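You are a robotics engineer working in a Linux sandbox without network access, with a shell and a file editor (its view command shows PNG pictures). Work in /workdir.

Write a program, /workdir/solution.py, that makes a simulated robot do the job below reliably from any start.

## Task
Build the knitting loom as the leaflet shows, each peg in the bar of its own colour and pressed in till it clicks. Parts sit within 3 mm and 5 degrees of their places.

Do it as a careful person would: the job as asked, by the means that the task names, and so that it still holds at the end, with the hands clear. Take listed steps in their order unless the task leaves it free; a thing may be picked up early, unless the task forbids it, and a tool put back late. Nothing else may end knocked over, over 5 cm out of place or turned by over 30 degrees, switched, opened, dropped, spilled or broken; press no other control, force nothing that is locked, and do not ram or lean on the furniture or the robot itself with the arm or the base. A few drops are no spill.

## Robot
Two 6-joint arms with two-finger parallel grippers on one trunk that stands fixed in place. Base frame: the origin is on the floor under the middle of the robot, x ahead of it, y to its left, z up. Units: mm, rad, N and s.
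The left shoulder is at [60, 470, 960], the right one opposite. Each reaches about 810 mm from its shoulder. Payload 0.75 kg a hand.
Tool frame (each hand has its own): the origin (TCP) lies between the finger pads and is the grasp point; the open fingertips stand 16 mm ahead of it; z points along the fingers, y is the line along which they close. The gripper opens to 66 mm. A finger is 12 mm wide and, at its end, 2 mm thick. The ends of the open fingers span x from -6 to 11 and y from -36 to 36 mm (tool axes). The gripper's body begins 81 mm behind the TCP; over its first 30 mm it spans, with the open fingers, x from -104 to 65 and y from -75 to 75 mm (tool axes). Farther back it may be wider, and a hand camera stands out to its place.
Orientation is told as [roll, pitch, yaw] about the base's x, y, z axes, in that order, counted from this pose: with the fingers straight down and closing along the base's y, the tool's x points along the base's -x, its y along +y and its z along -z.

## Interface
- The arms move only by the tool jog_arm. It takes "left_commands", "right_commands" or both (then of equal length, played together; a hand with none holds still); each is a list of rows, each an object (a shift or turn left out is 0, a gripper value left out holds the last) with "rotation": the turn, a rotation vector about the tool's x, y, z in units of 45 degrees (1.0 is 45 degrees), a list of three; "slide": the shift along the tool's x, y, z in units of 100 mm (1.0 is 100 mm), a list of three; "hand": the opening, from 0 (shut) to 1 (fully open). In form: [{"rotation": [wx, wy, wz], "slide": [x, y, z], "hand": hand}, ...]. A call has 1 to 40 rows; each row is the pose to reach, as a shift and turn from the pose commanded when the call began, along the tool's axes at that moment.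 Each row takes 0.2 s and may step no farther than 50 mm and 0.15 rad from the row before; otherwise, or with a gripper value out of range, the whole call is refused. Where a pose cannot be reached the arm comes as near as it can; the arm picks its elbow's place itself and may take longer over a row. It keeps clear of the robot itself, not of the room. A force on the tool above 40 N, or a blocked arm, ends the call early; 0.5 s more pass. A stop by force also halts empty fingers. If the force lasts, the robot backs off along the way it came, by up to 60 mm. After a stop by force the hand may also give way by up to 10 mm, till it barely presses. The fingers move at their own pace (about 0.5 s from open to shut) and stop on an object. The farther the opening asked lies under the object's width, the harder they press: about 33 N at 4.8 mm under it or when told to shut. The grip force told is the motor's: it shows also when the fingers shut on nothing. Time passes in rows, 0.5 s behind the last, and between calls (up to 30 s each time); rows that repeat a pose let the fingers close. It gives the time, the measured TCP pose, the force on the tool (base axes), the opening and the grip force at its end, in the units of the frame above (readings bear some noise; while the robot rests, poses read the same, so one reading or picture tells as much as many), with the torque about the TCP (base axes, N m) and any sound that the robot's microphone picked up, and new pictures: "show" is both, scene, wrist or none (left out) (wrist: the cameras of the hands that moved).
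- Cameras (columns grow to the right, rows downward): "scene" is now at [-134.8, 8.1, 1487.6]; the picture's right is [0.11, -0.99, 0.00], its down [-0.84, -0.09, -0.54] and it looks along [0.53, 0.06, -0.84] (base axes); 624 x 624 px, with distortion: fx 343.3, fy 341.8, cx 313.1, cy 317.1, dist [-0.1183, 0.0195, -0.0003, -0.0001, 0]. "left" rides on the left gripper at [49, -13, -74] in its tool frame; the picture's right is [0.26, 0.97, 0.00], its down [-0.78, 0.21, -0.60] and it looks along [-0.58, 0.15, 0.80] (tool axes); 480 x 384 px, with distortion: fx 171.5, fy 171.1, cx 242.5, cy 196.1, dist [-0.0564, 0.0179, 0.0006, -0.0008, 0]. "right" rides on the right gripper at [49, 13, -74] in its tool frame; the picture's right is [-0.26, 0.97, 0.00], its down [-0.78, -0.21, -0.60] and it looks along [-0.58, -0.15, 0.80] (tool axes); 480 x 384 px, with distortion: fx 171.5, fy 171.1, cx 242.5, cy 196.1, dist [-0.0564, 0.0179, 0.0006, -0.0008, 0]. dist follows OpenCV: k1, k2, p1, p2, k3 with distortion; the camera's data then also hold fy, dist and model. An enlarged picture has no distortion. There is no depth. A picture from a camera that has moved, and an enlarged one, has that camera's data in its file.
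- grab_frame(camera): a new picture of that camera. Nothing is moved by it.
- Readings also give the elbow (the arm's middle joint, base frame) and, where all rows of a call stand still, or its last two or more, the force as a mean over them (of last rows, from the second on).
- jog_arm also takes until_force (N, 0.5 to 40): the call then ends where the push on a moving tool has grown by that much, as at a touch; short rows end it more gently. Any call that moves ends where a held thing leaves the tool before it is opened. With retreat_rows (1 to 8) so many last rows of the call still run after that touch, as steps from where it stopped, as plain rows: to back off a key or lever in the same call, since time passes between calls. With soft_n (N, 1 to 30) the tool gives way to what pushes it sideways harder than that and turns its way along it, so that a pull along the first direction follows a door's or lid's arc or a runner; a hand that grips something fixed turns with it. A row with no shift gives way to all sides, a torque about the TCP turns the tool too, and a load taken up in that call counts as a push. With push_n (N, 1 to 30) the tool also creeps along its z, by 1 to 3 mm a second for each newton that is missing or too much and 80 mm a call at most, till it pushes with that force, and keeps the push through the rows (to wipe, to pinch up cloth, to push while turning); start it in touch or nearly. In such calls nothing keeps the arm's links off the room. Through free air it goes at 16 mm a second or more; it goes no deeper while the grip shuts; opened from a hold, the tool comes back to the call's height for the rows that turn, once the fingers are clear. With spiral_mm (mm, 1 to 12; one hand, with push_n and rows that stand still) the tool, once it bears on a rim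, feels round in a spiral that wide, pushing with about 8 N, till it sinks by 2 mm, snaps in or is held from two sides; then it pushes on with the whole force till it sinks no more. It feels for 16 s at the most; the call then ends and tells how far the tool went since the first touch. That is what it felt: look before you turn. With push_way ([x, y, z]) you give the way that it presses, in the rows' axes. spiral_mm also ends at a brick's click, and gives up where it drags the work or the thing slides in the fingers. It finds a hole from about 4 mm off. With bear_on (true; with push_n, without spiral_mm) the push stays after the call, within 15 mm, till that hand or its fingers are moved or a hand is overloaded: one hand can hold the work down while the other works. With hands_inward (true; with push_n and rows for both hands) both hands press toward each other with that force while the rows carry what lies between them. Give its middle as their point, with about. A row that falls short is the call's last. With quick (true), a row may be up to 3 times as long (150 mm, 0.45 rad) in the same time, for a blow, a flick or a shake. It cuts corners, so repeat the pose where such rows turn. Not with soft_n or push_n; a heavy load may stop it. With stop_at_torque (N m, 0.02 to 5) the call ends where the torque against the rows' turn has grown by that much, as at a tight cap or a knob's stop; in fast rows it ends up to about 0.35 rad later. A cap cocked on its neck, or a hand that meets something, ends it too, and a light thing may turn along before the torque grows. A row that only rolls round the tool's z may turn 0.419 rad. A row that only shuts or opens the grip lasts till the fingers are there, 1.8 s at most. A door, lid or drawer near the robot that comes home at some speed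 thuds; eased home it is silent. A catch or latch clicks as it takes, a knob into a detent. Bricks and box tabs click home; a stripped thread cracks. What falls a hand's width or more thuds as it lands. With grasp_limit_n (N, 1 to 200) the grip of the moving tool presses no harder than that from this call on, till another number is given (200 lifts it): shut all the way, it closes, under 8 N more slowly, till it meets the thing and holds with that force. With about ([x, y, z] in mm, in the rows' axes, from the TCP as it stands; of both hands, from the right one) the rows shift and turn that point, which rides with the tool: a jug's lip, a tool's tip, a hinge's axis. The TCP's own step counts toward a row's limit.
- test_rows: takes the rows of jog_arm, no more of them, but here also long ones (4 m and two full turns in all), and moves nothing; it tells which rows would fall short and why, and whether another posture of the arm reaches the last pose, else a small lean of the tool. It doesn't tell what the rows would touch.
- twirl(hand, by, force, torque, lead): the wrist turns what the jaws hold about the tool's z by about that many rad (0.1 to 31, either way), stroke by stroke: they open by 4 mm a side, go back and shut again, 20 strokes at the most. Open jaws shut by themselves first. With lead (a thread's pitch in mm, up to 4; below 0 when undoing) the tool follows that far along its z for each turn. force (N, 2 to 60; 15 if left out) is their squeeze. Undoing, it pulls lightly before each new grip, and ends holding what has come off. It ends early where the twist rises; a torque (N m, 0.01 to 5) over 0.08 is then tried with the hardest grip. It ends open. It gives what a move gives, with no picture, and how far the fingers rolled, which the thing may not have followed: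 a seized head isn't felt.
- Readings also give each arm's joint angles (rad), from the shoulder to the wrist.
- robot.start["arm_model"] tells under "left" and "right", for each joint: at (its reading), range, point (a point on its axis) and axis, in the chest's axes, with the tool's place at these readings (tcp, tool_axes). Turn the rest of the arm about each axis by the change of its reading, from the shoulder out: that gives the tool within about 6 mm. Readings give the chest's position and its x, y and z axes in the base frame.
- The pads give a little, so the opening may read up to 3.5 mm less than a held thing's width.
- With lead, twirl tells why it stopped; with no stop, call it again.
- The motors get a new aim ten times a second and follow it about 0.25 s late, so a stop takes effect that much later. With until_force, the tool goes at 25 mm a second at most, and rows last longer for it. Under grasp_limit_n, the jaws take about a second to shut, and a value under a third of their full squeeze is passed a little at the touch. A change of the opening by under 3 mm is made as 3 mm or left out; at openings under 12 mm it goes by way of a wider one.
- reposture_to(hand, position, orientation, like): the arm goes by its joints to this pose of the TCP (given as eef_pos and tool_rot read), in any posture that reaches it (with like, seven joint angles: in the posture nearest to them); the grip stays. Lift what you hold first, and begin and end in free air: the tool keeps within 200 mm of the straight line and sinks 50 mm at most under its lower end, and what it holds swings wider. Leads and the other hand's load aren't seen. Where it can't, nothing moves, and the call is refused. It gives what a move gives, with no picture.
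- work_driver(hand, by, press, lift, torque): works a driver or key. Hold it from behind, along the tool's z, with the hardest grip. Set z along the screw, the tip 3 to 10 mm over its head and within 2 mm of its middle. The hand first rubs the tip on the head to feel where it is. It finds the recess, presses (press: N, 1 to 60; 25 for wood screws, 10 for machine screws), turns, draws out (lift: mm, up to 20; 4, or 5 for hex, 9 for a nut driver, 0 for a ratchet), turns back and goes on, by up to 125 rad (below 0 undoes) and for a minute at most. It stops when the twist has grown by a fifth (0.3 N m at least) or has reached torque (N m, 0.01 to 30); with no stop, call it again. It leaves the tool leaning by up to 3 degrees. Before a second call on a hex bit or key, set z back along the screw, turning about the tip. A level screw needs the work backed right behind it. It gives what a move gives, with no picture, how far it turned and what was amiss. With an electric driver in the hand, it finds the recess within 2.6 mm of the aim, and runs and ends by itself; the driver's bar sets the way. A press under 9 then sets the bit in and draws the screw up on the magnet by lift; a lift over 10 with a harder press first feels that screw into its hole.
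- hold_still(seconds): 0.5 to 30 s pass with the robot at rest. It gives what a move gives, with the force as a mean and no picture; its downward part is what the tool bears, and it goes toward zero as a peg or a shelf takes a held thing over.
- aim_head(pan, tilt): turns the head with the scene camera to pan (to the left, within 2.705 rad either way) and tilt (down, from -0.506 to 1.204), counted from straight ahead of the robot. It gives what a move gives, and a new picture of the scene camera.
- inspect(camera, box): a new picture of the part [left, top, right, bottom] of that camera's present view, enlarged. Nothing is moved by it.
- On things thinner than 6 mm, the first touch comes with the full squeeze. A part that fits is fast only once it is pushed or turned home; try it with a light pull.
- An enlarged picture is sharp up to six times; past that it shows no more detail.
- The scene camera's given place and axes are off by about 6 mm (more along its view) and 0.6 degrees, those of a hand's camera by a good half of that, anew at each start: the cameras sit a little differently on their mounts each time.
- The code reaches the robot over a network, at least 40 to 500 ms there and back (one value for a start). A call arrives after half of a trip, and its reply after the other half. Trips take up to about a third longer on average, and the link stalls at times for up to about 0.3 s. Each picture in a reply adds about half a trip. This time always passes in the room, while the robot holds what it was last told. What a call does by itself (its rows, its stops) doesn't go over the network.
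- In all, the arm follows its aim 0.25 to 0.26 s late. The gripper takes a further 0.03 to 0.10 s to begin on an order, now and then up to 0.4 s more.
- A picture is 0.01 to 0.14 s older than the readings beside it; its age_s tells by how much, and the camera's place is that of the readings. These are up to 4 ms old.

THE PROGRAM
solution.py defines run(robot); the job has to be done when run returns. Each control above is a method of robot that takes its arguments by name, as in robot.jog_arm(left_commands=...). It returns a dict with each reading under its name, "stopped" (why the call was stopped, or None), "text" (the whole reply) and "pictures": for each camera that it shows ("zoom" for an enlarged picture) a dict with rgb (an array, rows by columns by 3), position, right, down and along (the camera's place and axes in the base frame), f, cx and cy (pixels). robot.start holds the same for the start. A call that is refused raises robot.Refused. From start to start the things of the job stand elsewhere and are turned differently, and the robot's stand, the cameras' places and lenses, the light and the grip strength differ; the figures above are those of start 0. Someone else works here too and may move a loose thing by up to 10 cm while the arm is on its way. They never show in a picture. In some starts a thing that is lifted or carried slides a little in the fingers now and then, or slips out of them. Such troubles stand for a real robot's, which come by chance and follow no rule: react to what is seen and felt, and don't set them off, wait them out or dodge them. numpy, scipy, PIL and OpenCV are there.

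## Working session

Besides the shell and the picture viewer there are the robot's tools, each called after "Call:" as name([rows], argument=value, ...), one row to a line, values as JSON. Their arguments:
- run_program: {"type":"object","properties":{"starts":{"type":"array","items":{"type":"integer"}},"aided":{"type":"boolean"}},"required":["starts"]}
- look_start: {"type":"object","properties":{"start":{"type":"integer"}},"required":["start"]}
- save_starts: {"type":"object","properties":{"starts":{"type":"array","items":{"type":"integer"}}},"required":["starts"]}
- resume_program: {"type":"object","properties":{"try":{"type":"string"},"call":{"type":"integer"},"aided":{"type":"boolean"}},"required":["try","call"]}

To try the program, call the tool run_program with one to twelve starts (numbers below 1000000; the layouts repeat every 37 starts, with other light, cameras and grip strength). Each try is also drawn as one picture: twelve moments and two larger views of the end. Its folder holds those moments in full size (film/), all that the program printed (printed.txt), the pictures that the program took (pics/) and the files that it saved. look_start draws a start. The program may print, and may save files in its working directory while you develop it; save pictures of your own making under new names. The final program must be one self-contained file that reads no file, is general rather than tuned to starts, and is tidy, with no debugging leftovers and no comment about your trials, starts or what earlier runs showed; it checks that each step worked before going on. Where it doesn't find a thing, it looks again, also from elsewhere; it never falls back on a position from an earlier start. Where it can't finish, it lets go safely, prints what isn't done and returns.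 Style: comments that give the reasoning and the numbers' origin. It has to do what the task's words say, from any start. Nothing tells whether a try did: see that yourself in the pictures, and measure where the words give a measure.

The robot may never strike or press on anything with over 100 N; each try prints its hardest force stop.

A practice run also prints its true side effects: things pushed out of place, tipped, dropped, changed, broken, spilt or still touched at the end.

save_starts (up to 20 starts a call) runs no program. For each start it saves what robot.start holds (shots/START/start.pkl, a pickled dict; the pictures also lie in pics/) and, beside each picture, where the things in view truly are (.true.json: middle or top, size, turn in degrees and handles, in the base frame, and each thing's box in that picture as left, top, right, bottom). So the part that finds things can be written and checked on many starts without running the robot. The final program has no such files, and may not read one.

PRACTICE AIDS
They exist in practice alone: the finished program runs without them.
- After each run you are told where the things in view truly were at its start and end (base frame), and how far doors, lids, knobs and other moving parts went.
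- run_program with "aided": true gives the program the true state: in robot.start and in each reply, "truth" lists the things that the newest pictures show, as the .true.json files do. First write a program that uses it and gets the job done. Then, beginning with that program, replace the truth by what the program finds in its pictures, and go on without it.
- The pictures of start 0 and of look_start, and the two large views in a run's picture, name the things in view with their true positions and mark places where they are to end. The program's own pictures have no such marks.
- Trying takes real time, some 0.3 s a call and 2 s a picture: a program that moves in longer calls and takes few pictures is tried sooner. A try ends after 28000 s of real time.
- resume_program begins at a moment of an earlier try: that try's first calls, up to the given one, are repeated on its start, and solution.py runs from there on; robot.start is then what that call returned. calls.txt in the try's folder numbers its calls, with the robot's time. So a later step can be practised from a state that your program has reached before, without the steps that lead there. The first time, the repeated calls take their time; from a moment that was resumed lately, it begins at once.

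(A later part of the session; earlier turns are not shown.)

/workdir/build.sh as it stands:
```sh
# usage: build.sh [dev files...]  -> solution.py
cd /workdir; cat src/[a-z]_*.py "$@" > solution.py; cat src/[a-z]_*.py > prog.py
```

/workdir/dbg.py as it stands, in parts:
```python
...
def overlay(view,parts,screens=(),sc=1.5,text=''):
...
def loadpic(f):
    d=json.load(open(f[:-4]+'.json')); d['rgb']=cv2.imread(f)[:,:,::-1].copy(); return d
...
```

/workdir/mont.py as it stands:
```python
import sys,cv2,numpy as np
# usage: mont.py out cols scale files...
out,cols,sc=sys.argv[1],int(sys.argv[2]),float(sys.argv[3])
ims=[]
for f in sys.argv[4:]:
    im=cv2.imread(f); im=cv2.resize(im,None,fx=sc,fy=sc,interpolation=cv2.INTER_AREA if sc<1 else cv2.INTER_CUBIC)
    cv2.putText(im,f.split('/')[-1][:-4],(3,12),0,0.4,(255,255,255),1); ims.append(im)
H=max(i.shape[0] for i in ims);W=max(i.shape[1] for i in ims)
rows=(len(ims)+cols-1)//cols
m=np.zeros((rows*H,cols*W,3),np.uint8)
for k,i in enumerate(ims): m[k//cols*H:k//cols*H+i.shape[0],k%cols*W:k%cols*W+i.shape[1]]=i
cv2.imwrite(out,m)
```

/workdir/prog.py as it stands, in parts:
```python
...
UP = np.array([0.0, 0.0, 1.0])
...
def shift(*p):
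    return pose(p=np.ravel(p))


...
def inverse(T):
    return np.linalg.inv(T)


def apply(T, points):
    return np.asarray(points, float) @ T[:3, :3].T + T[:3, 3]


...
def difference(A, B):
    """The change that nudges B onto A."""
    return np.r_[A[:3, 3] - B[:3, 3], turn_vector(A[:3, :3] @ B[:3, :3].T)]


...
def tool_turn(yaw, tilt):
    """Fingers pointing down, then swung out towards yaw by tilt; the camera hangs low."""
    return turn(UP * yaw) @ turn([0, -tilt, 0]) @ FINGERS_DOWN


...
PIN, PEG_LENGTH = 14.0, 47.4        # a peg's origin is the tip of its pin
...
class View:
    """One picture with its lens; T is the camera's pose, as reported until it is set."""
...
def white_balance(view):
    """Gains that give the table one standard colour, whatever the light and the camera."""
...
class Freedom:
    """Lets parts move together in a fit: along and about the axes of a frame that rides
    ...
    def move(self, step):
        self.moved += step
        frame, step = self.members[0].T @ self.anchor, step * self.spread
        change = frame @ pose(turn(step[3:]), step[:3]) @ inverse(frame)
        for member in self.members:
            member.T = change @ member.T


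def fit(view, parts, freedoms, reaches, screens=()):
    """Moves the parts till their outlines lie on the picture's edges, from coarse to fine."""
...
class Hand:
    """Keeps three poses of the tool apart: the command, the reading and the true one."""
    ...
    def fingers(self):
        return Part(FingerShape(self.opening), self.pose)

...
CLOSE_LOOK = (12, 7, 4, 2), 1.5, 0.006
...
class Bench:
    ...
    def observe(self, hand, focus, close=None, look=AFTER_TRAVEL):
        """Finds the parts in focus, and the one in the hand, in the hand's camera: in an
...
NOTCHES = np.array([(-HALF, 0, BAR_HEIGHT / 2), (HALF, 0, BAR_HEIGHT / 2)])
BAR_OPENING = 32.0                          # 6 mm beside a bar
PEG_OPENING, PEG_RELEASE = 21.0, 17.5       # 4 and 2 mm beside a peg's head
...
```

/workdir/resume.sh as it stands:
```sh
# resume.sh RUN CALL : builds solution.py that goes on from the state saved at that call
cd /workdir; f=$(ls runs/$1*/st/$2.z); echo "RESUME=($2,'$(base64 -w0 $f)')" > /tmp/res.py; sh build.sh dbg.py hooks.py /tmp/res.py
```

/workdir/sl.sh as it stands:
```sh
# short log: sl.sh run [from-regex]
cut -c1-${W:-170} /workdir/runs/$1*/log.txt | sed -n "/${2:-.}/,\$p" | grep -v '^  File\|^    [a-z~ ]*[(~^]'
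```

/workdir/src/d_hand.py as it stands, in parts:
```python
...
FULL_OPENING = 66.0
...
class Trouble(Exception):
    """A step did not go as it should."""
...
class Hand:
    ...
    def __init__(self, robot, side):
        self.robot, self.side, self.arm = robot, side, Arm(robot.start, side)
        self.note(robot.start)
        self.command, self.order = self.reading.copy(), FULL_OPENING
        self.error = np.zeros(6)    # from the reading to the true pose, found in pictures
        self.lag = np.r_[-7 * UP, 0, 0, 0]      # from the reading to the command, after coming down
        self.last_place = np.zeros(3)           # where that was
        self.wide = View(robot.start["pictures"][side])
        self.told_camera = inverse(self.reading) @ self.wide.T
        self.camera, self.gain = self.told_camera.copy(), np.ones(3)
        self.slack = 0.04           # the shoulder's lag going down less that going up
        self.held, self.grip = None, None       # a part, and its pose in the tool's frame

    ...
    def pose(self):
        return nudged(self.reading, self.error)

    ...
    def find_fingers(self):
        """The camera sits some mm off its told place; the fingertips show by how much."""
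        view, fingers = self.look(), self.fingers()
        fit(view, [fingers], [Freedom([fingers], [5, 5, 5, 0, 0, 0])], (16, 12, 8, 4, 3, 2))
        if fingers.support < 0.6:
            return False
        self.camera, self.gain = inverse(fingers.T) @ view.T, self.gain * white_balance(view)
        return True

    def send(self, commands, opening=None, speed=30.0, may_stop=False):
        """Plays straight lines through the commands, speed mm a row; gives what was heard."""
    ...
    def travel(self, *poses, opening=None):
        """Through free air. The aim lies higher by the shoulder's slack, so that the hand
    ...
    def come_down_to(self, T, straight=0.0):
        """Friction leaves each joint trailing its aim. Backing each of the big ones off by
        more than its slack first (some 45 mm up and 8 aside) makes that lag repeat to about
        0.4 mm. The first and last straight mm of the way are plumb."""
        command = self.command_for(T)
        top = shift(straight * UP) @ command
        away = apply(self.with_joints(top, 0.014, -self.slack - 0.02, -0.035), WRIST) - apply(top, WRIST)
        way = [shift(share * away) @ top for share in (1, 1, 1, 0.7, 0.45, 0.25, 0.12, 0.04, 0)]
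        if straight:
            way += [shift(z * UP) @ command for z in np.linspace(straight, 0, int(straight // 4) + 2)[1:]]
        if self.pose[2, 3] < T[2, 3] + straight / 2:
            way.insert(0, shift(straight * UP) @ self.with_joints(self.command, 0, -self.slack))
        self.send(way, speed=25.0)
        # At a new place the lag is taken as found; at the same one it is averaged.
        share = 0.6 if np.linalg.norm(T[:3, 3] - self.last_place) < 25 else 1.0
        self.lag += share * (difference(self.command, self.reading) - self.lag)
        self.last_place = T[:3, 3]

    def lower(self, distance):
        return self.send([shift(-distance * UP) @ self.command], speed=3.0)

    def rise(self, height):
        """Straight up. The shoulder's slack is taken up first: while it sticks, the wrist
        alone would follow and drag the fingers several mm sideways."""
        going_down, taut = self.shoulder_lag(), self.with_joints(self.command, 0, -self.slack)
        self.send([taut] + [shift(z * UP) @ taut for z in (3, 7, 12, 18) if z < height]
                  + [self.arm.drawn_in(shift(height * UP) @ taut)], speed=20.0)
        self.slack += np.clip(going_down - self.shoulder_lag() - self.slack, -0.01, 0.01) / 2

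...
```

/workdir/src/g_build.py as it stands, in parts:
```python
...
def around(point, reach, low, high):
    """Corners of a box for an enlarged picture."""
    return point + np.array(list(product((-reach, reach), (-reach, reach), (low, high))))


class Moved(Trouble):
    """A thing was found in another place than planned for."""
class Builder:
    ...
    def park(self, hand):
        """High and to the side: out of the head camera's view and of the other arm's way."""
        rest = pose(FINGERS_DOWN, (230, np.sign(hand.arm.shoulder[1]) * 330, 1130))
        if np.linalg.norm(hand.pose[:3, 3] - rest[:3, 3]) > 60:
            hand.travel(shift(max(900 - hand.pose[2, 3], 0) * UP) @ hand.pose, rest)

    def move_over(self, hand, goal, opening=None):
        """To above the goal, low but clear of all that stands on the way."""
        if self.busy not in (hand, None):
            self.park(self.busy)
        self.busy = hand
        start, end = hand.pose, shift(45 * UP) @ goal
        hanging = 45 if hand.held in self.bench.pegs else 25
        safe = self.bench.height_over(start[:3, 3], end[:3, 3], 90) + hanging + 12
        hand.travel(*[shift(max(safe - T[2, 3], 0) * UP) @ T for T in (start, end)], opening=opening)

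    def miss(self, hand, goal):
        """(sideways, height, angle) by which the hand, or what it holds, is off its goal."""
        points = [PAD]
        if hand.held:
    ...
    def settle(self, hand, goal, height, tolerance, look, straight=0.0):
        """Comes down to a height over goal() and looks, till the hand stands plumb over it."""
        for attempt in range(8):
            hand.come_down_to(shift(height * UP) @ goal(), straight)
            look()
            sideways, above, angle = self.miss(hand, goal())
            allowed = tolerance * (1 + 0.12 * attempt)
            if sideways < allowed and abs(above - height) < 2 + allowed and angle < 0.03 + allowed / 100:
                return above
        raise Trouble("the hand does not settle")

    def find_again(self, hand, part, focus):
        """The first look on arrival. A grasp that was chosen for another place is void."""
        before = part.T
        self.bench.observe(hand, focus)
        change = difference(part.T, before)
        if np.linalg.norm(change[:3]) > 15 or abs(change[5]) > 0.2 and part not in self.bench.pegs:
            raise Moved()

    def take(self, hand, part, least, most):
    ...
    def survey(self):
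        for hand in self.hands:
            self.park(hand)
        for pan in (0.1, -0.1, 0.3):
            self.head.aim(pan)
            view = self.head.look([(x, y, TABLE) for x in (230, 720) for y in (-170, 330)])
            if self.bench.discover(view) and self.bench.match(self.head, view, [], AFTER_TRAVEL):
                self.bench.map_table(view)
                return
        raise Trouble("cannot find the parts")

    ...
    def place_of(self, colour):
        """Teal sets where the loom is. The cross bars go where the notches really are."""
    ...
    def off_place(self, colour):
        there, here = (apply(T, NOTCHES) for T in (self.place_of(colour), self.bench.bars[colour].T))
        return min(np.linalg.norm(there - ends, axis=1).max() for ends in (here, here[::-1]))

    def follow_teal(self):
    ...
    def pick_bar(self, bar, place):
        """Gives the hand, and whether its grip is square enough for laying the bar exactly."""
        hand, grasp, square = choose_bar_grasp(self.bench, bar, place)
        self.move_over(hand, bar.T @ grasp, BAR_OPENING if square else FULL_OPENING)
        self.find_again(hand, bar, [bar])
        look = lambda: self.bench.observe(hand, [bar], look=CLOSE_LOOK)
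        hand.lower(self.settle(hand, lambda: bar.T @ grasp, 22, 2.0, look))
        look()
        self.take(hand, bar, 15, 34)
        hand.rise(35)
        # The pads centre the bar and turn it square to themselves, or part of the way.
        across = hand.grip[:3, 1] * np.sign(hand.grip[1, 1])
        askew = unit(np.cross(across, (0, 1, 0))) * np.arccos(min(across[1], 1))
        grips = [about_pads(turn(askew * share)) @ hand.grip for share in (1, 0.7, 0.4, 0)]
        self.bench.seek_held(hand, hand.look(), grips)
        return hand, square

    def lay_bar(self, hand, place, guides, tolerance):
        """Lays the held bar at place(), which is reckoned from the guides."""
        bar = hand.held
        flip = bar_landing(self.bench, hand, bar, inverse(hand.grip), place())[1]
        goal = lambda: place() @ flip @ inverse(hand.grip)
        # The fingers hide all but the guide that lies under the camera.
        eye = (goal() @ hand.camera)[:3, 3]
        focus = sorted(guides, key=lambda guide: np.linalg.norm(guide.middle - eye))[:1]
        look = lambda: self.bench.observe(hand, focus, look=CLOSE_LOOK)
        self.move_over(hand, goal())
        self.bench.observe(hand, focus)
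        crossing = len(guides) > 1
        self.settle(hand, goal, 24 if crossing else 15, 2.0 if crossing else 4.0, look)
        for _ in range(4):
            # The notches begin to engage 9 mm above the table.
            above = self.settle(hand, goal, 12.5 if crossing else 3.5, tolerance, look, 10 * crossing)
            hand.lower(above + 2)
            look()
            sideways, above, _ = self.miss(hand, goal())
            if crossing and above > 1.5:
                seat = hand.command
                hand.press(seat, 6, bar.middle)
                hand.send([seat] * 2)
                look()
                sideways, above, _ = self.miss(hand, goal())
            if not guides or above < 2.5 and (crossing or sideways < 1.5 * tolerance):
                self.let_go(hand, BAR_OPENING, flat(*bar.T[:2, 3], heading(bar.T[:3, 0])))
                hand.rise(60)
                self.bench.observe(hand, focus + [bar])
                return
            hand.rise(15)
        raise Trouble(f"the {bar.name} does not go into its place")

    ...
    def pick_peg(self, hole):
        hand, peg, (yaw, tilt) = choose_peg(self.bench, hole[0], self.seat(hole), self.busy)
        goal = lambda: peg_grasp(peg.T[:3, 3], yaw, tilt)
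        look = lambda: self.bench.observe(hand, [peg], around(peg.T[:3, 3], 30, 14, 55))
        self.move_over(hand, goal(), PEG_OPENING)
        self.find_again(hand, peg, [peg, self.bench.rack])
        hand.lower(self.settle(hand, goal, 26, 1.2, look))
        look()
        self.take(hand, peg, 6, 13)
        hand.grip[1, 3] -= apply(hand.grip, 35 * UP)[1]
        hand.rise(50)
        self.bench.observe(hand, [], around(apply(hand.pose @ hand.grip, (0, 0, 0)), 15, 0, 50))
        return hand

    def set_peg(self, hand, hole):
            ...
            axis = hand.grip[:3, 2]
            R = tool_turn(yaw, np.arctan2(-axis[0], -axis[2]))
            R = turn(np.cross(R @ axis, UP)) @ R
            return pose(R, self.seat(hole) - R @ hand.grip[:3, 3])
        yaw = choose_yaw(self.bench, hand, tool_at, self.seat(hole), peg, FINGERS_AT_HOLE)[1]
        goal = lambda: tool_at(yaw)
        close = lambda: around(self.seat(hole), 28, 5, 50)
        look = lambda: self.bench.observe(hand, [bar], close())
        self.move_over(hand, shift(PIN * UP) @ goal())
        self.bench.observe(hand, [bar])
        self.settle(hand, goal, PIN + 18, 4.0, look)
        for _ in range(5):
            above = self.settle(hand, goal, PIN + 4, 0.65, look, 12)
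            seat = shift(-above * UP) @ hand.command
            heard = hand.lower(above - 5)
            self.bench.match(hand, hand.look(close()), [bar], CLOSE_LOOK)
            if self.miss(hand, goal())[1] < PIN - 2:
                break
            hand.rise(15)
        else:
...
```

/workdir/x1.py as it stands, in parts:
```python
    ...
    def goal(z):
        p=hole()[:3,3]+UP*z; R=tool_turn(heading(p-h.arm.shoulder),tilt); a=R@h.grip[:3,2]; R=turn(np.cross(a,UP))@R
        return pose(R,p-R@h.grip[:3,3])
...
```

```bash
cd /workdir && cat > /tmp/a1.py <<'E'
import sys,pickle,glob; sys.path.insert(0,'/workdir')
from prog import *
np.set_printoptions(suppress=True,precision=2,linewidth=200)
S=np.repeat([1,1000],3)
for d in sorted(glob.glob('/workdir/runs/'+sys.argv[1]+'*')):
    out=pickle.load(open(d+'/out.pkl','rb'))
    for side in('left','right'):
        for v in sorted({o[1] for o in out}):
            o=[x for x in out if x[0]==side and x[1]==v]
            if not o: continue
            lag=np.array([difference(x[2],x[4])*S for x in o]); dd=np.array([difference(x[3],x[4])*S for x in o]); jl=np.array([x[6]*1000 for x in o]); lo=np.array([difference(x[7],x[4])*S for x in o])
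            print(d[-6:],side,v,'lag',lag.mean(0),'sd',lag.std(0),'\n      told-cam',dd.mean(0),dd.std(0),'\n      joints',jl.mean(0),jl.std(0),'\n      lower',lo.mean(0),lo.std(0))
E
python3 /tmp/a1.py 023
```

```text
start0 left A lag [-1.52  1.97 -6.32 12.5   8.07 -1.65] sd [0.35 0.46 0.25 1.39 1.67 1.72] 
      told-cam [-0.46 -1.54  0.26  0.24 -0.12  0.46] [0.22 0.13 0.15 0.47 0.52 0.94] 
      joints [ 0.85 12.74  2.72 -6.89 -1.72  3.1 ] [0.73 1.21 1.77 2.14 1.69 2.54] 
      lower [ 0.25 -0.02 -6.15 -0.04  0.08  0.33] [0.31 0.32 0.39 0.42 0.67 0.41]
start0 left B lag [-1.59  1.74 -6.12 12.77  6.55  0.7 ] sd [0.46 0.38 0.41 1.56 1.81 1.74] 
      told-cam [-0.29 -1.56  0.45  0.29 -0.42  0.5 ] [0.24 0.18 0.42 0.72 0.73 0.49] 
      joints [ 1.87 11.96  3.29 -8.31 -2.66  7.27] [1.06 1.26 1.82 1.43 2.25 2.32] 
      lower [ 0.16 -0.01 -5.86 -0.08 -0.18  0.27] [0.33 0.23 0.34 0.66 1.01 0.18]
start0 left C lag [-1.46  2.1  -6.18 15.45  7.11  0.51] sd [0.2  0.44 0.45 1.58 0.73 1.41] 
      told-cam [-0.36 -1.71  0.3   0.06 -0.47  0.62] [0.19 0.19 0.15 0.85 0.56 0.92] 
      joints [  1.89  12.94   1.8  -10.6   -0.13   8.44] [1.2  0.87 1.56 1.66 2.43 2.41] 
      lower [ 0.13  0.26 -6.15  1.7   1.09  0.21] [0.39 0.42 0.66 1.94 0.94 0.38]
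start0 left D lag [-1.68  1.8  -6.27 16.31  6.98 -1.07] sd [0.38 0.43 0.3  1.28 1.71 2.56] 
      told-cam [-0.4  -1.57  0.18  0.39 -0.06  0.72] [0.13 0.19 0.17 0.82 0.52 0.99] 
      joints [  3.09  13.29   1.54 -11.54   0.13   8.58] [0.62 1.24 2.64 2.03 2.51 1.62] 
      lower [ 0.22  0.09 -5.94  0.63  0.05  0.18] [0.4  0.4  0.45 0.91 0.71 0.41]
start0 right A lag [-0.42 -1.89 -7.24 -6.41  4.66 -2.36] sd [0.2  0.18 0.34 1.58 0.92 1.89] 
      told-cam [ 0.2   0.29  0.49 -0.88 -0.53 -1.07] [0.13 0.13 0.21 0.78 0.49 0.66] 
      joints [-0.96  9.02  6.5  -1.88 -7.45  3.53] [0.73 1.07 1.62 2.42 2.06 3.59] 
      lower [ 0.12 -0.05 -5.74 -0.13 -0.1   0.97] [0.11 0.34 0.71 1.45 0.95 0.83]
start0 right B lag [-0.42 -2.04 -7.74 -6.67  5.98 -2.73] sd [0.33 0.25 0.4  1.93 1.42 1.54] 
      told-cam [ 0.21  0.33  0.47 -0.51 -0.73 -0.65] [0.18 0.11 0.13 0.78 0.77 0.66] 
      joints [-1.36  9.76  6.52 -0.27 -7.35  2.65] [0.81 1.17 2.97 3.28 3.48 3.56] 
      lower [ 0.09 -0.18 -6.32 -0.95  0.08  0.2 ] [0.22 0.22 0.76 1.56 0.81 0.85]
start0 right C lag [-0.45 -2.08 -7.23 -9.3   6.38 -0.22] sd [0.49 0.43 0.78 2.15 2.97 3.31] 
      told-cam [-0.02  0.39  0.69  0.41 -0.15 -1.26] [0.25 0.24 0.42 1.88 1.31 1.12] 
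      joints [-1.5   9.61  4.    1.51 -2.51 -1.97] [1.12 1.55 1.17 4.11 2.55 4.7 ] 
      lower [ 0.04 -0.49 -5.74 -1.85  0.64  0.6 ] [0.2  0.21 1.13 1.44 1.41 0.84]
start0 right D lag [-0.68 -1.58 -6.72 -8.75  6.66 -0.23] sd [0.4  0.65 1.14 2.83 2.67 1.28] 
      told-cam [ 0.18  0.28  0.24 -0.6  -0.56 -0.94] [0.19 0.11 0.13 0.36 0.63 0.58] 
      joints [-0.79  9.61  2.15  2.   -0.9  -1.61] [1.01 1.14 1.9  4.29 2.7  4.41] 
      lower [ 0.16  0.07 -5.19 -0.09  0.24  0.16] [0.32 0.12 0.6  0.59 0.36 0.43]
start4 left A lag [-2.93  1.6  -5.3   5.34  9.32  1.77] sd [0.21 0.59 0.52 2.67 2.42 1.87] 
      told-cam [-0.95 -1.65  0.11 -1.65  0.59 -0.41] [0.18 0.14 0.16 0.62 0.29 0.72] 
      joints [ 0.38  6.65  9.53  1.14 -5.47  1.5 ] [0.75 2.11 2.39 2.52 3.2  1.71] 
      lower [ 0.2   0.41 -6.1  -0.03  0.01  0.03] [0.25 0.36 0.5  0.74 1.03 0.27]
start4 left B lag [-3.07  1.31 -5.68  6.12  8.8  -0.07] sd [0.22 0.56 0.48 1.13 2.7  2.28] 
      told-cam [-1.12 -1.72  0.02 -1.66  1.02 -0.81] [0.2  0.19 0.18 0.29 0.33 0.59] 
      joints [ 1.52  7.46  9.56 -0.09 -6.31  1.51] [0.94 2.01 2.79 2.39 2.83 2.8 ] 
      lower [-0.03  0.2  -6.34  0.54  0.75 -0.06] [0.26 0.34 0.58 0.97 1.28 0.37]
start4 left C lag [-2.51  1.74 -4.91  7.56  8.46  0.6 ] sd [0.3  0.63 0.67 1.8  1.56 1.88] 
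      told-cam [-1.11 -1.8   0.24 -2.18  0.67 -0.47] [0.18 0.15 0.15 0.57 0.56 0.69] 
      joints [ 0.63  6.98  7.35 -1.73 -3.06  2.22] [0.62 1.84 2.21 1.71 1.76 1.28] 
      lower [ 0.14  0.35 -5.72  1.08  1.2   0.42] [0.25 0.47 0.8  1.04 1.27 0.59]
start4 left D lag [-2.95  1.2  -4.89  7.73  8.05  2.57] sd [0.49 0.37 0.52 1.53 0.96 1.36] 
      told-cam [-1.08 -1.68  0.13 -1.78  1.09 -0.71] [0.13 0.2  0.16 0.69 0.68 0.5 ] 
      joints [ 2.37  6.68  7.85 -2.17 -3.52  6.16] [0.65 1.36 2.23 1.63 1.81 1.36] 
      lower [ 0.02  0.13 -5.23  0.6   0.86  0.15] [0.54 0.26 0.71 0.84 1.54 0.48]
start4 right A lag [-0.63  2.92  3.86 17.49 10.93 -2.02] sd [0.35 0.34 0.65 0.97 1.28 2.87] 
      told-cam [0.46 0.85 0.56 0.16 0.72 0.3 ] [0.1  0.21 0.32 0.47 0.64 0.53] 
      joints [ -1.69  -3.26  -5.59  29.79  -1.23 -15.42] [0.62 1.25 1.85 2.9  1.96 5.13] 
      lower [ 0.36 -0.39 -5.69 -0.29 -0.62  0.89] [0.32 0.35 1.19 1.08 1.07 1.23]
start4 right B lag [-1.42  2.88  3.55 17.04 11.95 -2.65] sd [0.51 0.25 0.4  1.13 1.86 1.75] 
      told-cam [0.29 0.73 0.42 0.03 0.93 0.53] [0.15 0.15 0.21 0.56 0.81 0.6 ] 
      joints [ -0.51  -3.84  -3.66  28.83  -1.44 -12.69] [0.68 1.86 3.22 3.88 2.36 3.36] 
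      lower [-0.14 -0.75 -6.32 -0.7   0.19 -0.35] [0.28 0.56 0.69 1.11 0.7  1.2 ]
start4 right C lag [-0.84  3.04  3.63 14.13  9.93  2.43] sd [0.33 0.46 0.6  1.78 1.01 1.43] 
      told-cam [0.39 0.91 0.71 0.3  0.33 0.42] [0.23 0.18 0.46 0.54 0.59 0.51] 
      joints [ -1.23  -2.12  -7.66  29.7    1.78 -20.27] [0.89 1.84 2.66 2.34 2.28 3.07] 
      lower [ 0.16 -0.39 -6.2  -1.97 -1.    2.53] [0.23 0.31 1.27 2.24 1.55 1.08]
start4 right D lag [-0.55  3.47  4.83 16.5  11.7  -1.17] sd [0.49 0.73 1.28 3.91 2.59 2.45] 
      told-cam [ 0.6   1.05  0.59  0.96 -0.23 -0.02] [0.2  0.37 0.67 2.94 1.96 0.7 ] 
      joints [ -1.46  -2.73 -10.66  31.1    4.53 -17.26] [1.23 2.19 2.67 4.82 3.19 6.26] 
      lower [ 0.18 -0.17 -5.5  -0.8   0.15  1.15] [0.32 0.31 1.13 2.37 1.6  1.28]
```

```bash
cd /workdir && ls runs/022_start17/pics | head -8; cat > /tmp/ff.py <<'E'
import sys,pickle,glob; sys.path.insert(0,'/workdir')
exec(open('/workdir/prog.py').read()); exec(open('/workdir/dbg.py').read())
for d in sys.argv[1:]:
    fs=sorted(glob.glob(d+'/pics/*.png'))
    for side in('left','right'):
        f=[x for x in fs if side in x and '000' not in x][0]
        st=pickle.load(open('/workdir/shots/%s/start.pkl'%d.split('start')[-1],'rb'))
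        class R: start=st
        h=Hand(R,side); v=View(loadpic(f)); h.reading=v.T@inverse(h.told_camera); fg=h.fingers()
        a=overlay(v,[fg]); fit(v,[fg],[Freedom([fg],[5,5,5,0,0,0])],(16,12,8,4,3,2)); print(f,fg.seen,fg.support,(inverse(fg.T)@v.T-h.told_camera)[:3,3])
        cv2.imwrite('/tmp/ff_%s.png'%side,np.hstack([a,overlay(v,[fg])]))
E
python3 /tmp/ff.py runs/022_start17; python3 mont.py m.png 1 1 /tmp/ff_left.png /tmp/ff_right.png
```

```text
000_left.json
000_left.png
000_right.json
000_right.png
000_scene.json
000_scene.png
002_left.json
002_left.png
runs/022_start17/pics/002_left.png 49 0.4318673046489181 [ 2.99 -1.09 -3.25]
runs/022_start17/pics/004_right.png 49 0.8986093721868121 [ 0.6  -2.45 -2.8 ]
```

View /workdir/m.png

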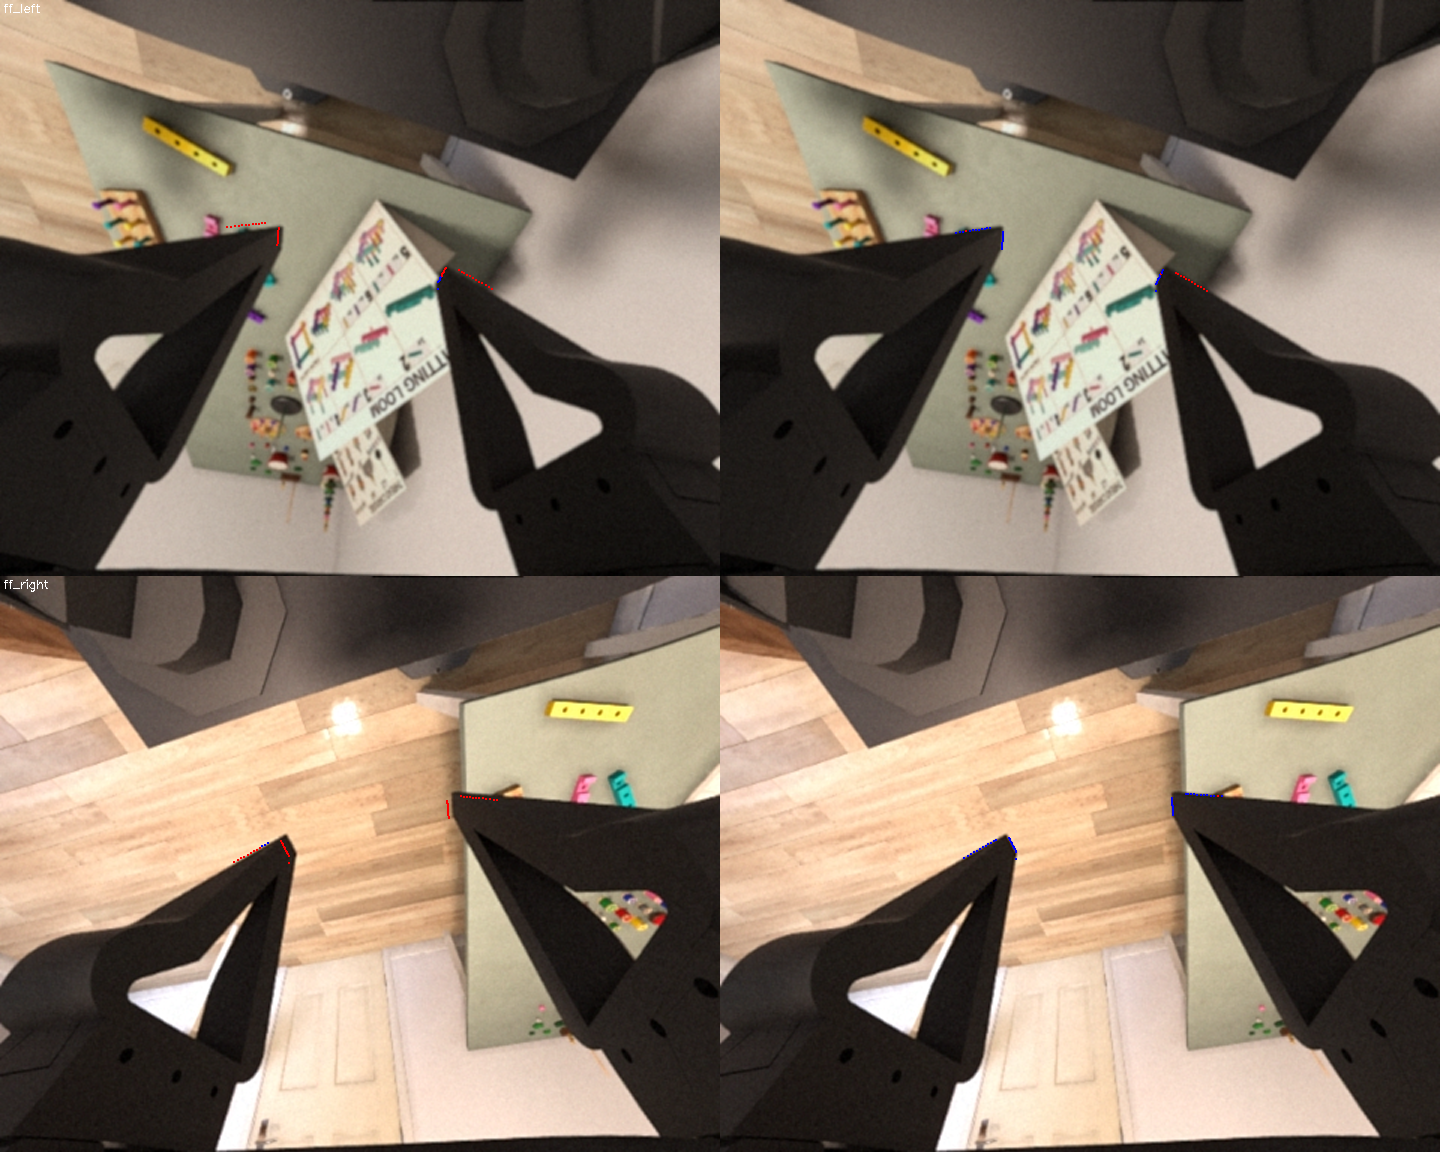

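```bash
cd /workdir
python3 - <<'E'
import re
def sub(f,a,b,n=1):
    s=open(f).read(); assert s.count(a)>=1,(f,a); open(f,'w').write(s.replace(a,b) if n==0 else s.replace(a,b,n))
f='src/d_hand.py'
sub(f,'''        self.last_place = np.zeros(3)           # where that was
''','')
sub(f,'''        self.send(way, speed=25.0)
        # At a new place the lag is taken as found; at the same one it is averaged.
        share = 0.6 if np.linalg.norm(T[:3, 3] - self.last_place) < 25 else 1.0
        self.lag += share * (difference(self.command, self.reading) - self.lag)
        self.last_place = T[:3, 3]

    def lower(self, distance):
        return self.send([shift(-distance * UP) @ self.command], speed=3.0)
''','''        self.send(way, speed=25.0)

    def learn_lag(self, share):
        """After a picture: the pose told with it differs by 1 or 2 mm from that of a move."""
        self.lag += share * (difference(self.command, self.reading) - self.lag)

    def lower(self, distance, aside=(0, 0)):
        return self.send([shift(*aside, -distance) @ self.command], speed=3.0)
''')
sub(f,'''        view, fingers = self.look(), self.fingers()
        fit(view, [fingers], [Freedom([fingers], [5, 5, 5, 0, 0, 0])], (16, 12, 8, 4, 3, 2))
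        if fingers.support < 0.6:
            return False
        self.camera, self.gain = inverse(fingers.T) @ view.T, self.gain * white_balance(view)
        return True
''','''        view, fingers = self.look(), self.fingers()
        fit(view, [fingers], [Freedom([fingers], [5, 5, 5, 0, 0, 0])], (16, 12, 8, 4, 3, 2))
        if fingers.support < 0.75:
            return False
        self.camera, self.gain = inverse(fingers.T) @ view.T, self.gain * white_balance(view)
        return True
''')
f='src/g_build.py'
sub(f,'''    def move_over(self, hand, goal, opening=None):
        """To above the goal, low but clear of all that stands on the way."""''','''    def calibrate(self, hand):
        """The black fingertips show only against something light, so several places are tried."""
        side = np.sign(hand.arm.shoulder[1])
        for x, y, yaw in ((230, 330, 0), (330, 180, -0.5), (400, 120, 0), (330, 150, -1.0)):
            hand.travel(pose(tool_turn(side * yaw, 0), (x, side * y, 1130)), opening=FULL_OPENING)
            if hand.find_fingers():
                return self.park(hand)
        raise Trouble("cannot see the fingertips")

    def move_over(self, hand, goal, focus, opening=None):
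        """To 45 mm above the goal, low but clear of all that stands on the way, and looks."""''')
sub(f,'''        hand.travel(*[shift(max(safe - T[2, 3], 0) * UP) @ T for T in (start, end)], opening=opening)
''','''        hand.travel(*[shift(max(safe - T[2, 3], 0) * UP) @ T for T in (start, end)], opening=opening)
        hand.come_down_to(end)
        self.bench.observe(hand, focus)
        hand.learn_lag(1.0)
''')
sub(f,'''            look()
            sideways, above, angle = self.miss(hand, goal())
            allowed''','''            look()
            hand.learn_lag(0.5)
            sideways, above, angle = self.miss(hand, goal())
            allowed''')
sub(f,'''    def find_again(self, hand, part, focus):
        """The first look on arrival. A grasp that was chosen for another place is void."""
        before = part.T
        self.bench.observe(hand, focus)
        change = difference(part.T, before)
        if np.linalg.norm(change[:3]) > 15 or abs(change[5]) > 0.2 and part not in self.bench.pegs:
            raise Moved()
''','''    def still_there(self, part, before):
        """A grasp that was chosen for another place is void."""
        change = difference(part.T, before)
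        if np.linalg.norm(change[:3]) > 15 or abs(change[5]) > 0.2 and part not in self.bench.pegs:
            raise Moved()
''')
sub(f,'''        self.move_over(hand, bar.T @ grasp, BAR_OPENING if square else FULL_OPENING)
        self.find_again(hand, bar, [bar])
        look = lambda: self.bench.observe(hand, [bar], look=CLOSE_LOOK)
''','''        planned = bar.T

        def look():
            self.bench.observe(hand, [bar], look=CLOSE_LOOK)
            self.still_there(bar, planned)
        self.move_over(hand, bar.T @ grasp, [bar], BAR_OPENING if square else FULL_OPENING)
        self.still_there(bar, planned)
''')
sub(f,'''        self.move_over(hand, goal())
        self.bench.observe(hand, focus)
        crossing = len(guides) > 1
        self.settle(hand, goal, 24 if crossing else 15, 2.0 if crossing else 4.0, look)
        for _ in range(4):
            # The notches begin to engage 9 mm above the table.
            above = self.settle(hand, goal, 12.5 if crossing else 3.5, tolerance, look, 10 * crossing)
            hand.lower(above + 2)
''','''        self.move_over(hand, goal(), focus)
        crossing = len(guides) > 1
        for _ in range(5):
            # Crossing bars may clash at their corners below 18 mm; the notches engage at 9.
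            above = self.settle(hand, goal, 22 if crossing else 5, tolerance, look, 6 * crossing)
            if crossing:
                hand.lower(above - 12, (goal() - hand.pose)[:2, 3])
                look()
                sideways, above, _ = self.miss(hand, goal())
                if sideways > 1.2 or above > 15:
                    hand.rise(20)
                    continue
            hand.lower(above + 1.5)
''')
sub(f,'''            if not guides or above < 2.5 and (crossing or sideways < 1.5 * tolerance):''','''            if not guides or above < 2.5 and (crossing or sideways < 1.4 * tolerance):''')
sub(f,'''        there, here = (apply(T, NOTCHES) for T in (self.place_of(colour), self.bench.bars[colour].T))
        return min(np.linalg.norm(there - ends, axis=1).max() for ends in (here, here[::-1]))
''','''        """Lengthwise counts half: that only skews the square, within the notches' play."""
        here = apply(inverse(self.place_of(colour)) @ self.bench.bars[colour].T, NOTCHES)
        return min(np.linalg.norm((ends - NOTCHES) * (0.5, 1, 1), axis=1).max() for ends in (here, here[::-1]))
''')
sub(f,'''        look = lambda: self.bench.observe(hand, [peg], around(peg.T[:3, 3], 30, 14, 55))
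        self.move_over(hand, goal(), PEG_OPENING)
        self.find_again(hand, peg, [peg, self.bench.rack])
''','''        planned = peg.T

        def look():
            self.bench.observe(hand, [peg], around(peg.T[:3, 3], 30, 14, 55))
            self.still_there(peg, planned)
        self.move_over(hand, goal(), [peg, self.bench.rack], PEG_OPENING)
        self.still_there(peg, planned)
''')
sub(f,'''        self.move_over(hand, shift(PIN * UP) @ goal())
        self.bench.observe(hand, [bar])
        self.settle(hand, goal, PIN + 18, 4.0, look)
''','''        self.move_over(hand, shift(PIN * UP) @ goal(), [bar])
        self.settle(hand, goal, PIN + 18, 4.0, look)
''')
sub(f,'''            self.park(hand)
            hand.find_fingers()
''','''            self.calibrate(hand)
''')
E
sh build.sh dbg.py hooks.py
```

```text
(no output)
```

Call:
run_program(starts=[0,4,17], aided=true)

```text
start 0: the program ran to its end; ended at 490 s after 276 calls; force stops 0; side effects: loom peg is still touched; picture: runs/024_start0/film.png
truly, at the start (base frame, mm): loom bar middle [474.0, 150.0, 749.0], turned -15.0 degrees; loom bar middle [476.0, 72.0, 749.0], turned -2.0 degrees; loom bar middle [304.0, 123.0, 749.0], turned 87.0 degrees; loom bar middle [624.0, 114.0, 749.0], turned 85.0 degrees; loom peg middle [442.0, -87.0, 770.0], turned 92.0 degrees; loom peg middle [550.0, -83.0, 770.0], turned 92.0 degrees; loom peg middle [405.0, -50.0, 770.0], turned 92.0 degrees; loom peg middle [513.0, -47.0, 770.0], turned 92.0 degrees; loom peg middle [477.0, -48.0, 770.0], turned 92.0 degrees; loom peg middle [585.0, -44.0, 770.0], turned 92.0 degrees; loom peg middle [514.0, -85.0, 770.0], turned 92.0 degrees; loom peg middle [586.0, -82.0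, 770.0], turned 92.0 degrees; loom peg middle [441.0, -49.0, 770.0], turned 92.0 degrees; loom peg middle [478.0, -86.0, 770.0], turned 92.0 degrees; loom peg middle [549.0, -46.0, 770.0], turned 92.0 degrees; loom peg middle [406.0, -88.0, 770.0], turned 92.0 degrees
truly, at the end (base frame, mm): loom bar middle [346.0, 91.0, 749.0], turned 33.0 degrees; loom bar middle [395.0, 16.0, 749.0], turned 33.0 degrees; loom bar middle [333.0, 29.0, 749.0], turned 123.0 degrees; loom bar middle [408.0, 78.0, 749.0], turned 123.0 degrees; loom peg middle [308.0, 67.0, 768.0], turned 114.0 degrees; loom peg middle [359.0, 99.0, 786.0], turned 114.0 degrees; loom peg middle [433.0, 40.0, 768.0], turned 115.0 degrees; loom peg middle [513.0, -50.0, 770.0], turned 91.0 degrees; loom peg middle [384.0, 116.0, 768.0], turned 143.0 degrees; loom peg middle [585.0, -49.0, 770.0], turned 91.0 degrees; loom peg middle [357.0, -9.0, 768.0], turned 108.0 degrees; loom peg middle [585.0, -87.0, 770.0], turned 91.0 degrees; loom peg middle [441.0, -50.0, 770.0], turned 90.0 degrees; loom peg middle [477.0, -88.0, 770.0], turned 91.0 degrees; loom peg middle [549.0, -49.0, 770.0], turned 91.0 degrees; loom peg middle [405.0, -89.0, 770.0], turned 90.0 degrees
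.observe(hand, [bar], close())
                   ~~~~~~~~~~~~~~~~~~^^^^^^^^^^^^^^^^^^^^^^
  File "solution.py", line 941, in observe
    raise Trouble("cannot make out the " + " and the ".join(
        part.name for part in focus if not part.shows))
<run_path>.Trouble: cannot make out the teal peg

start 4: the program ran to its end; ended at 190 s after 117 calls; force stops 0; side effects: none; picture: runs/024_start4/film.png
truly, at the start (base frame, mm): loom bar middle [427.0, 262.0, 749.0], turned 23.0 degrees; loom bar middle [404.0, 118.0, 749.0], turned 2.0 degrees; loom bar middle [309.0, 219.0, 749.0], turned 79.0 degrees; loom bar middle [620.0, 193.0, 749.0], turned 114.0 degrees; loom peg middle [423.0, 8.0, 770.0], turned 100.0 degrees; loom peg middle [530.0, 27.0, 770.0], turned 100.0 degrees; loom peg middle [381.0, 39.0, 770.0], turned 100.0 degrees; loom peg middle [488.0, 58.0, 770.0], turned 100.0 degrees; loom peg middle [452.0, 52.0, 770.0], turned 100.0 degrees; loom peg middle [558.0, 71.0, 770.0], turned 100.0 degrees; loom peg middle [494.0, 21.0, 770.0], turned 100.0 degrees; loom peg middle [565.0, 33.0, 770.0], turned 100.0 degrees; loom peg middle [417.0, 46.0, 770.0], turned 100.0 degrees; loom peg middle [459.0, 14.0, 770.0], turned 100.0 degrees; loom peg middle [523.0, 64.0, 770.0], turned 100.0 degrees; loom peg middle [388.0, 2.0, 770.0], turned 100.0 degrees
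truly, at the end (base frame, mm): loom bar middle [501.0, 229.0, 749.0], turned -34.0 degrees; loom bar middle [449.0, 156.0, 749.0], turned -34.0 degrees; loom bar middle [438.0, 217.0, 749.0], turned 55.0 degrees; loom bar middle [512.0, 167.0, 749.0], turned 55.0 degrees; loom peg middle [423.0, 8.0, 770.0], turned 100.0 degrees; loom peg middle [530.0, 27.0, 770.0], turned 100.0 degrees; loom peg middle [381.0, 39.0, 770.0], turned 100.0 degrees; loom peg middle [488.0, 58.0, 770.0], turned 100.0 degrees; loom peg middle [452.0, 52.0, 770.0], turned 100.0 degrees; loom peg middle [558.0, 71.0, 770.0], turned 100.0 degrees; loom peg middle [494.0, 21.0, 770.0], turned 100.0 degrees; loom peg middle [565.0, 33.0, 770.0], turned 100.0 degrees; loom peg middle [417.0, 46.0, 770.0], turned 100.0 degrees; loom peg middle [459.0, 14.0, 770.0], turned 100.0 degrees; loom peg middle [523.0, 64.0, 770.0], turned 100.0 degrees; loom peg middle [388.0, 2.0, 770.0], turned 100.0 degrees
1219, in move_over
    self.bench.observe(hand, focus)
    ~~~~~~~~~~~~~~~~~~^^^^^^^^^^^^^
  File "solution.py", line 941, in observe
    raise Trouble("cannot make out the " + " and the ".join(
        part.name for part in focus if not part.shows))
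<run_path>.Trouble: cannot make out the teal peg

start 17: the program ran to its end; ended at 561 s after 399 calls; force stops 0; side effects: none; picture: runs/024_start17/film.png
truly, at the start (base frame, mm): loom bar middle [486.0, 156.0, 749.0], turned 30.0 degrees; loom bar middle [483.0, 61.0, 749.0], turned -7.0 degrees; loom bar middle [304.0, 40.0, 749.0], turned 73.0 degrees; loom bar middle [629.0, 116.0, 749.0], turned 65.0 degrees; loom peg middle [465.0, -101.0, 770.0], turned 103.0 degrees; loom peg middle [571.0, -78.0, 770.0], turned 103.0 degrees; loom peg middle [422.0, -72.0, 770.0], turned 103.0 degrees; loom peg middle [527.0, -48.0, 770.0], turned 103.0 degrees; loom peg middle [492.0, -56.0, 770.0], turned 103.0 degrees; loom peg middle [598.0, -33.0, 770.0], turned 103.0 degrees; loom peg middle [536.0, -85.0, 770.0], turned 103.0 degrees; loom peg middle [606.0, -70.0, 770.0], turned 103.0 degrees; loom peg middle [457.0, -64.0, 770.0], turned 103.0 degrees; loom peg middle [500.0, -93.0, 770.0], turned 103.0 degrees; loom peg middle [562.0, -41.0, 770.0], turned 103.0 degrees; loom peg middle [430.0, -109.0, 770.0], turned 103.0 degrees
truly, at the end (base frame, mm): loom bar middle [367.0, 113.0, 749.0], turned -7.0 degrees; loom bar middle [356.0, 23.0, 749.0], turned -8.0 degrees; loom bar middle [317.0, 74.0, 749.0], turned 83.0 degrees; loom bar middle [406.0, 62.0, 749.0], turned -97.0 degrees; loom peg middle [382.0, 111.0, 768.0], turned 123.0 degrees; loom peg middle [412.0, 107.0, 768.0], turned 133.0 degrees; loom peg middle [311.0, 29.0, 768.0], turned 110.0 degrees; loom peg middle [371.0, 22.0, 768.0], turned 103.0 degrees; loom peg middle [323.0, 119.0, 768.0], turned 138.0 degrees; loom peg middle [353.0, 115.0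, 768.0], turned 145.0 degrees; loom peg middle [401.0, 18.0, 768.0], turned 120.0 degrees; loom peg middle [341.0, 25.0, 768.0], turned 149.0 degrees; loom peg middle [568.0, -41.0, 770.0], turned 103.0 degrees; loom peg middle [408.0, 77.0, 768.0], turned 136.0 degrees; peg holder middle [519.0, -71.0, 750.0], turned 12.0 degrees; loom leaflet middle [534.0, 388.0, 873.0], turned -17.0 degrees
nch.observe(hand, [peg, bar], close())
    ~~~~~~~~~~~~~~~~~~^^^^^^^^^^^^^^^^^^^^^^^^^^^
  File "solution.py", line 941, in observe
    raise Trouble("cannot make out the " + " and the ".join(
        part.name for part in focus if not part.shows))
<run_path>.Trouble: cannot make out the purple peg
```

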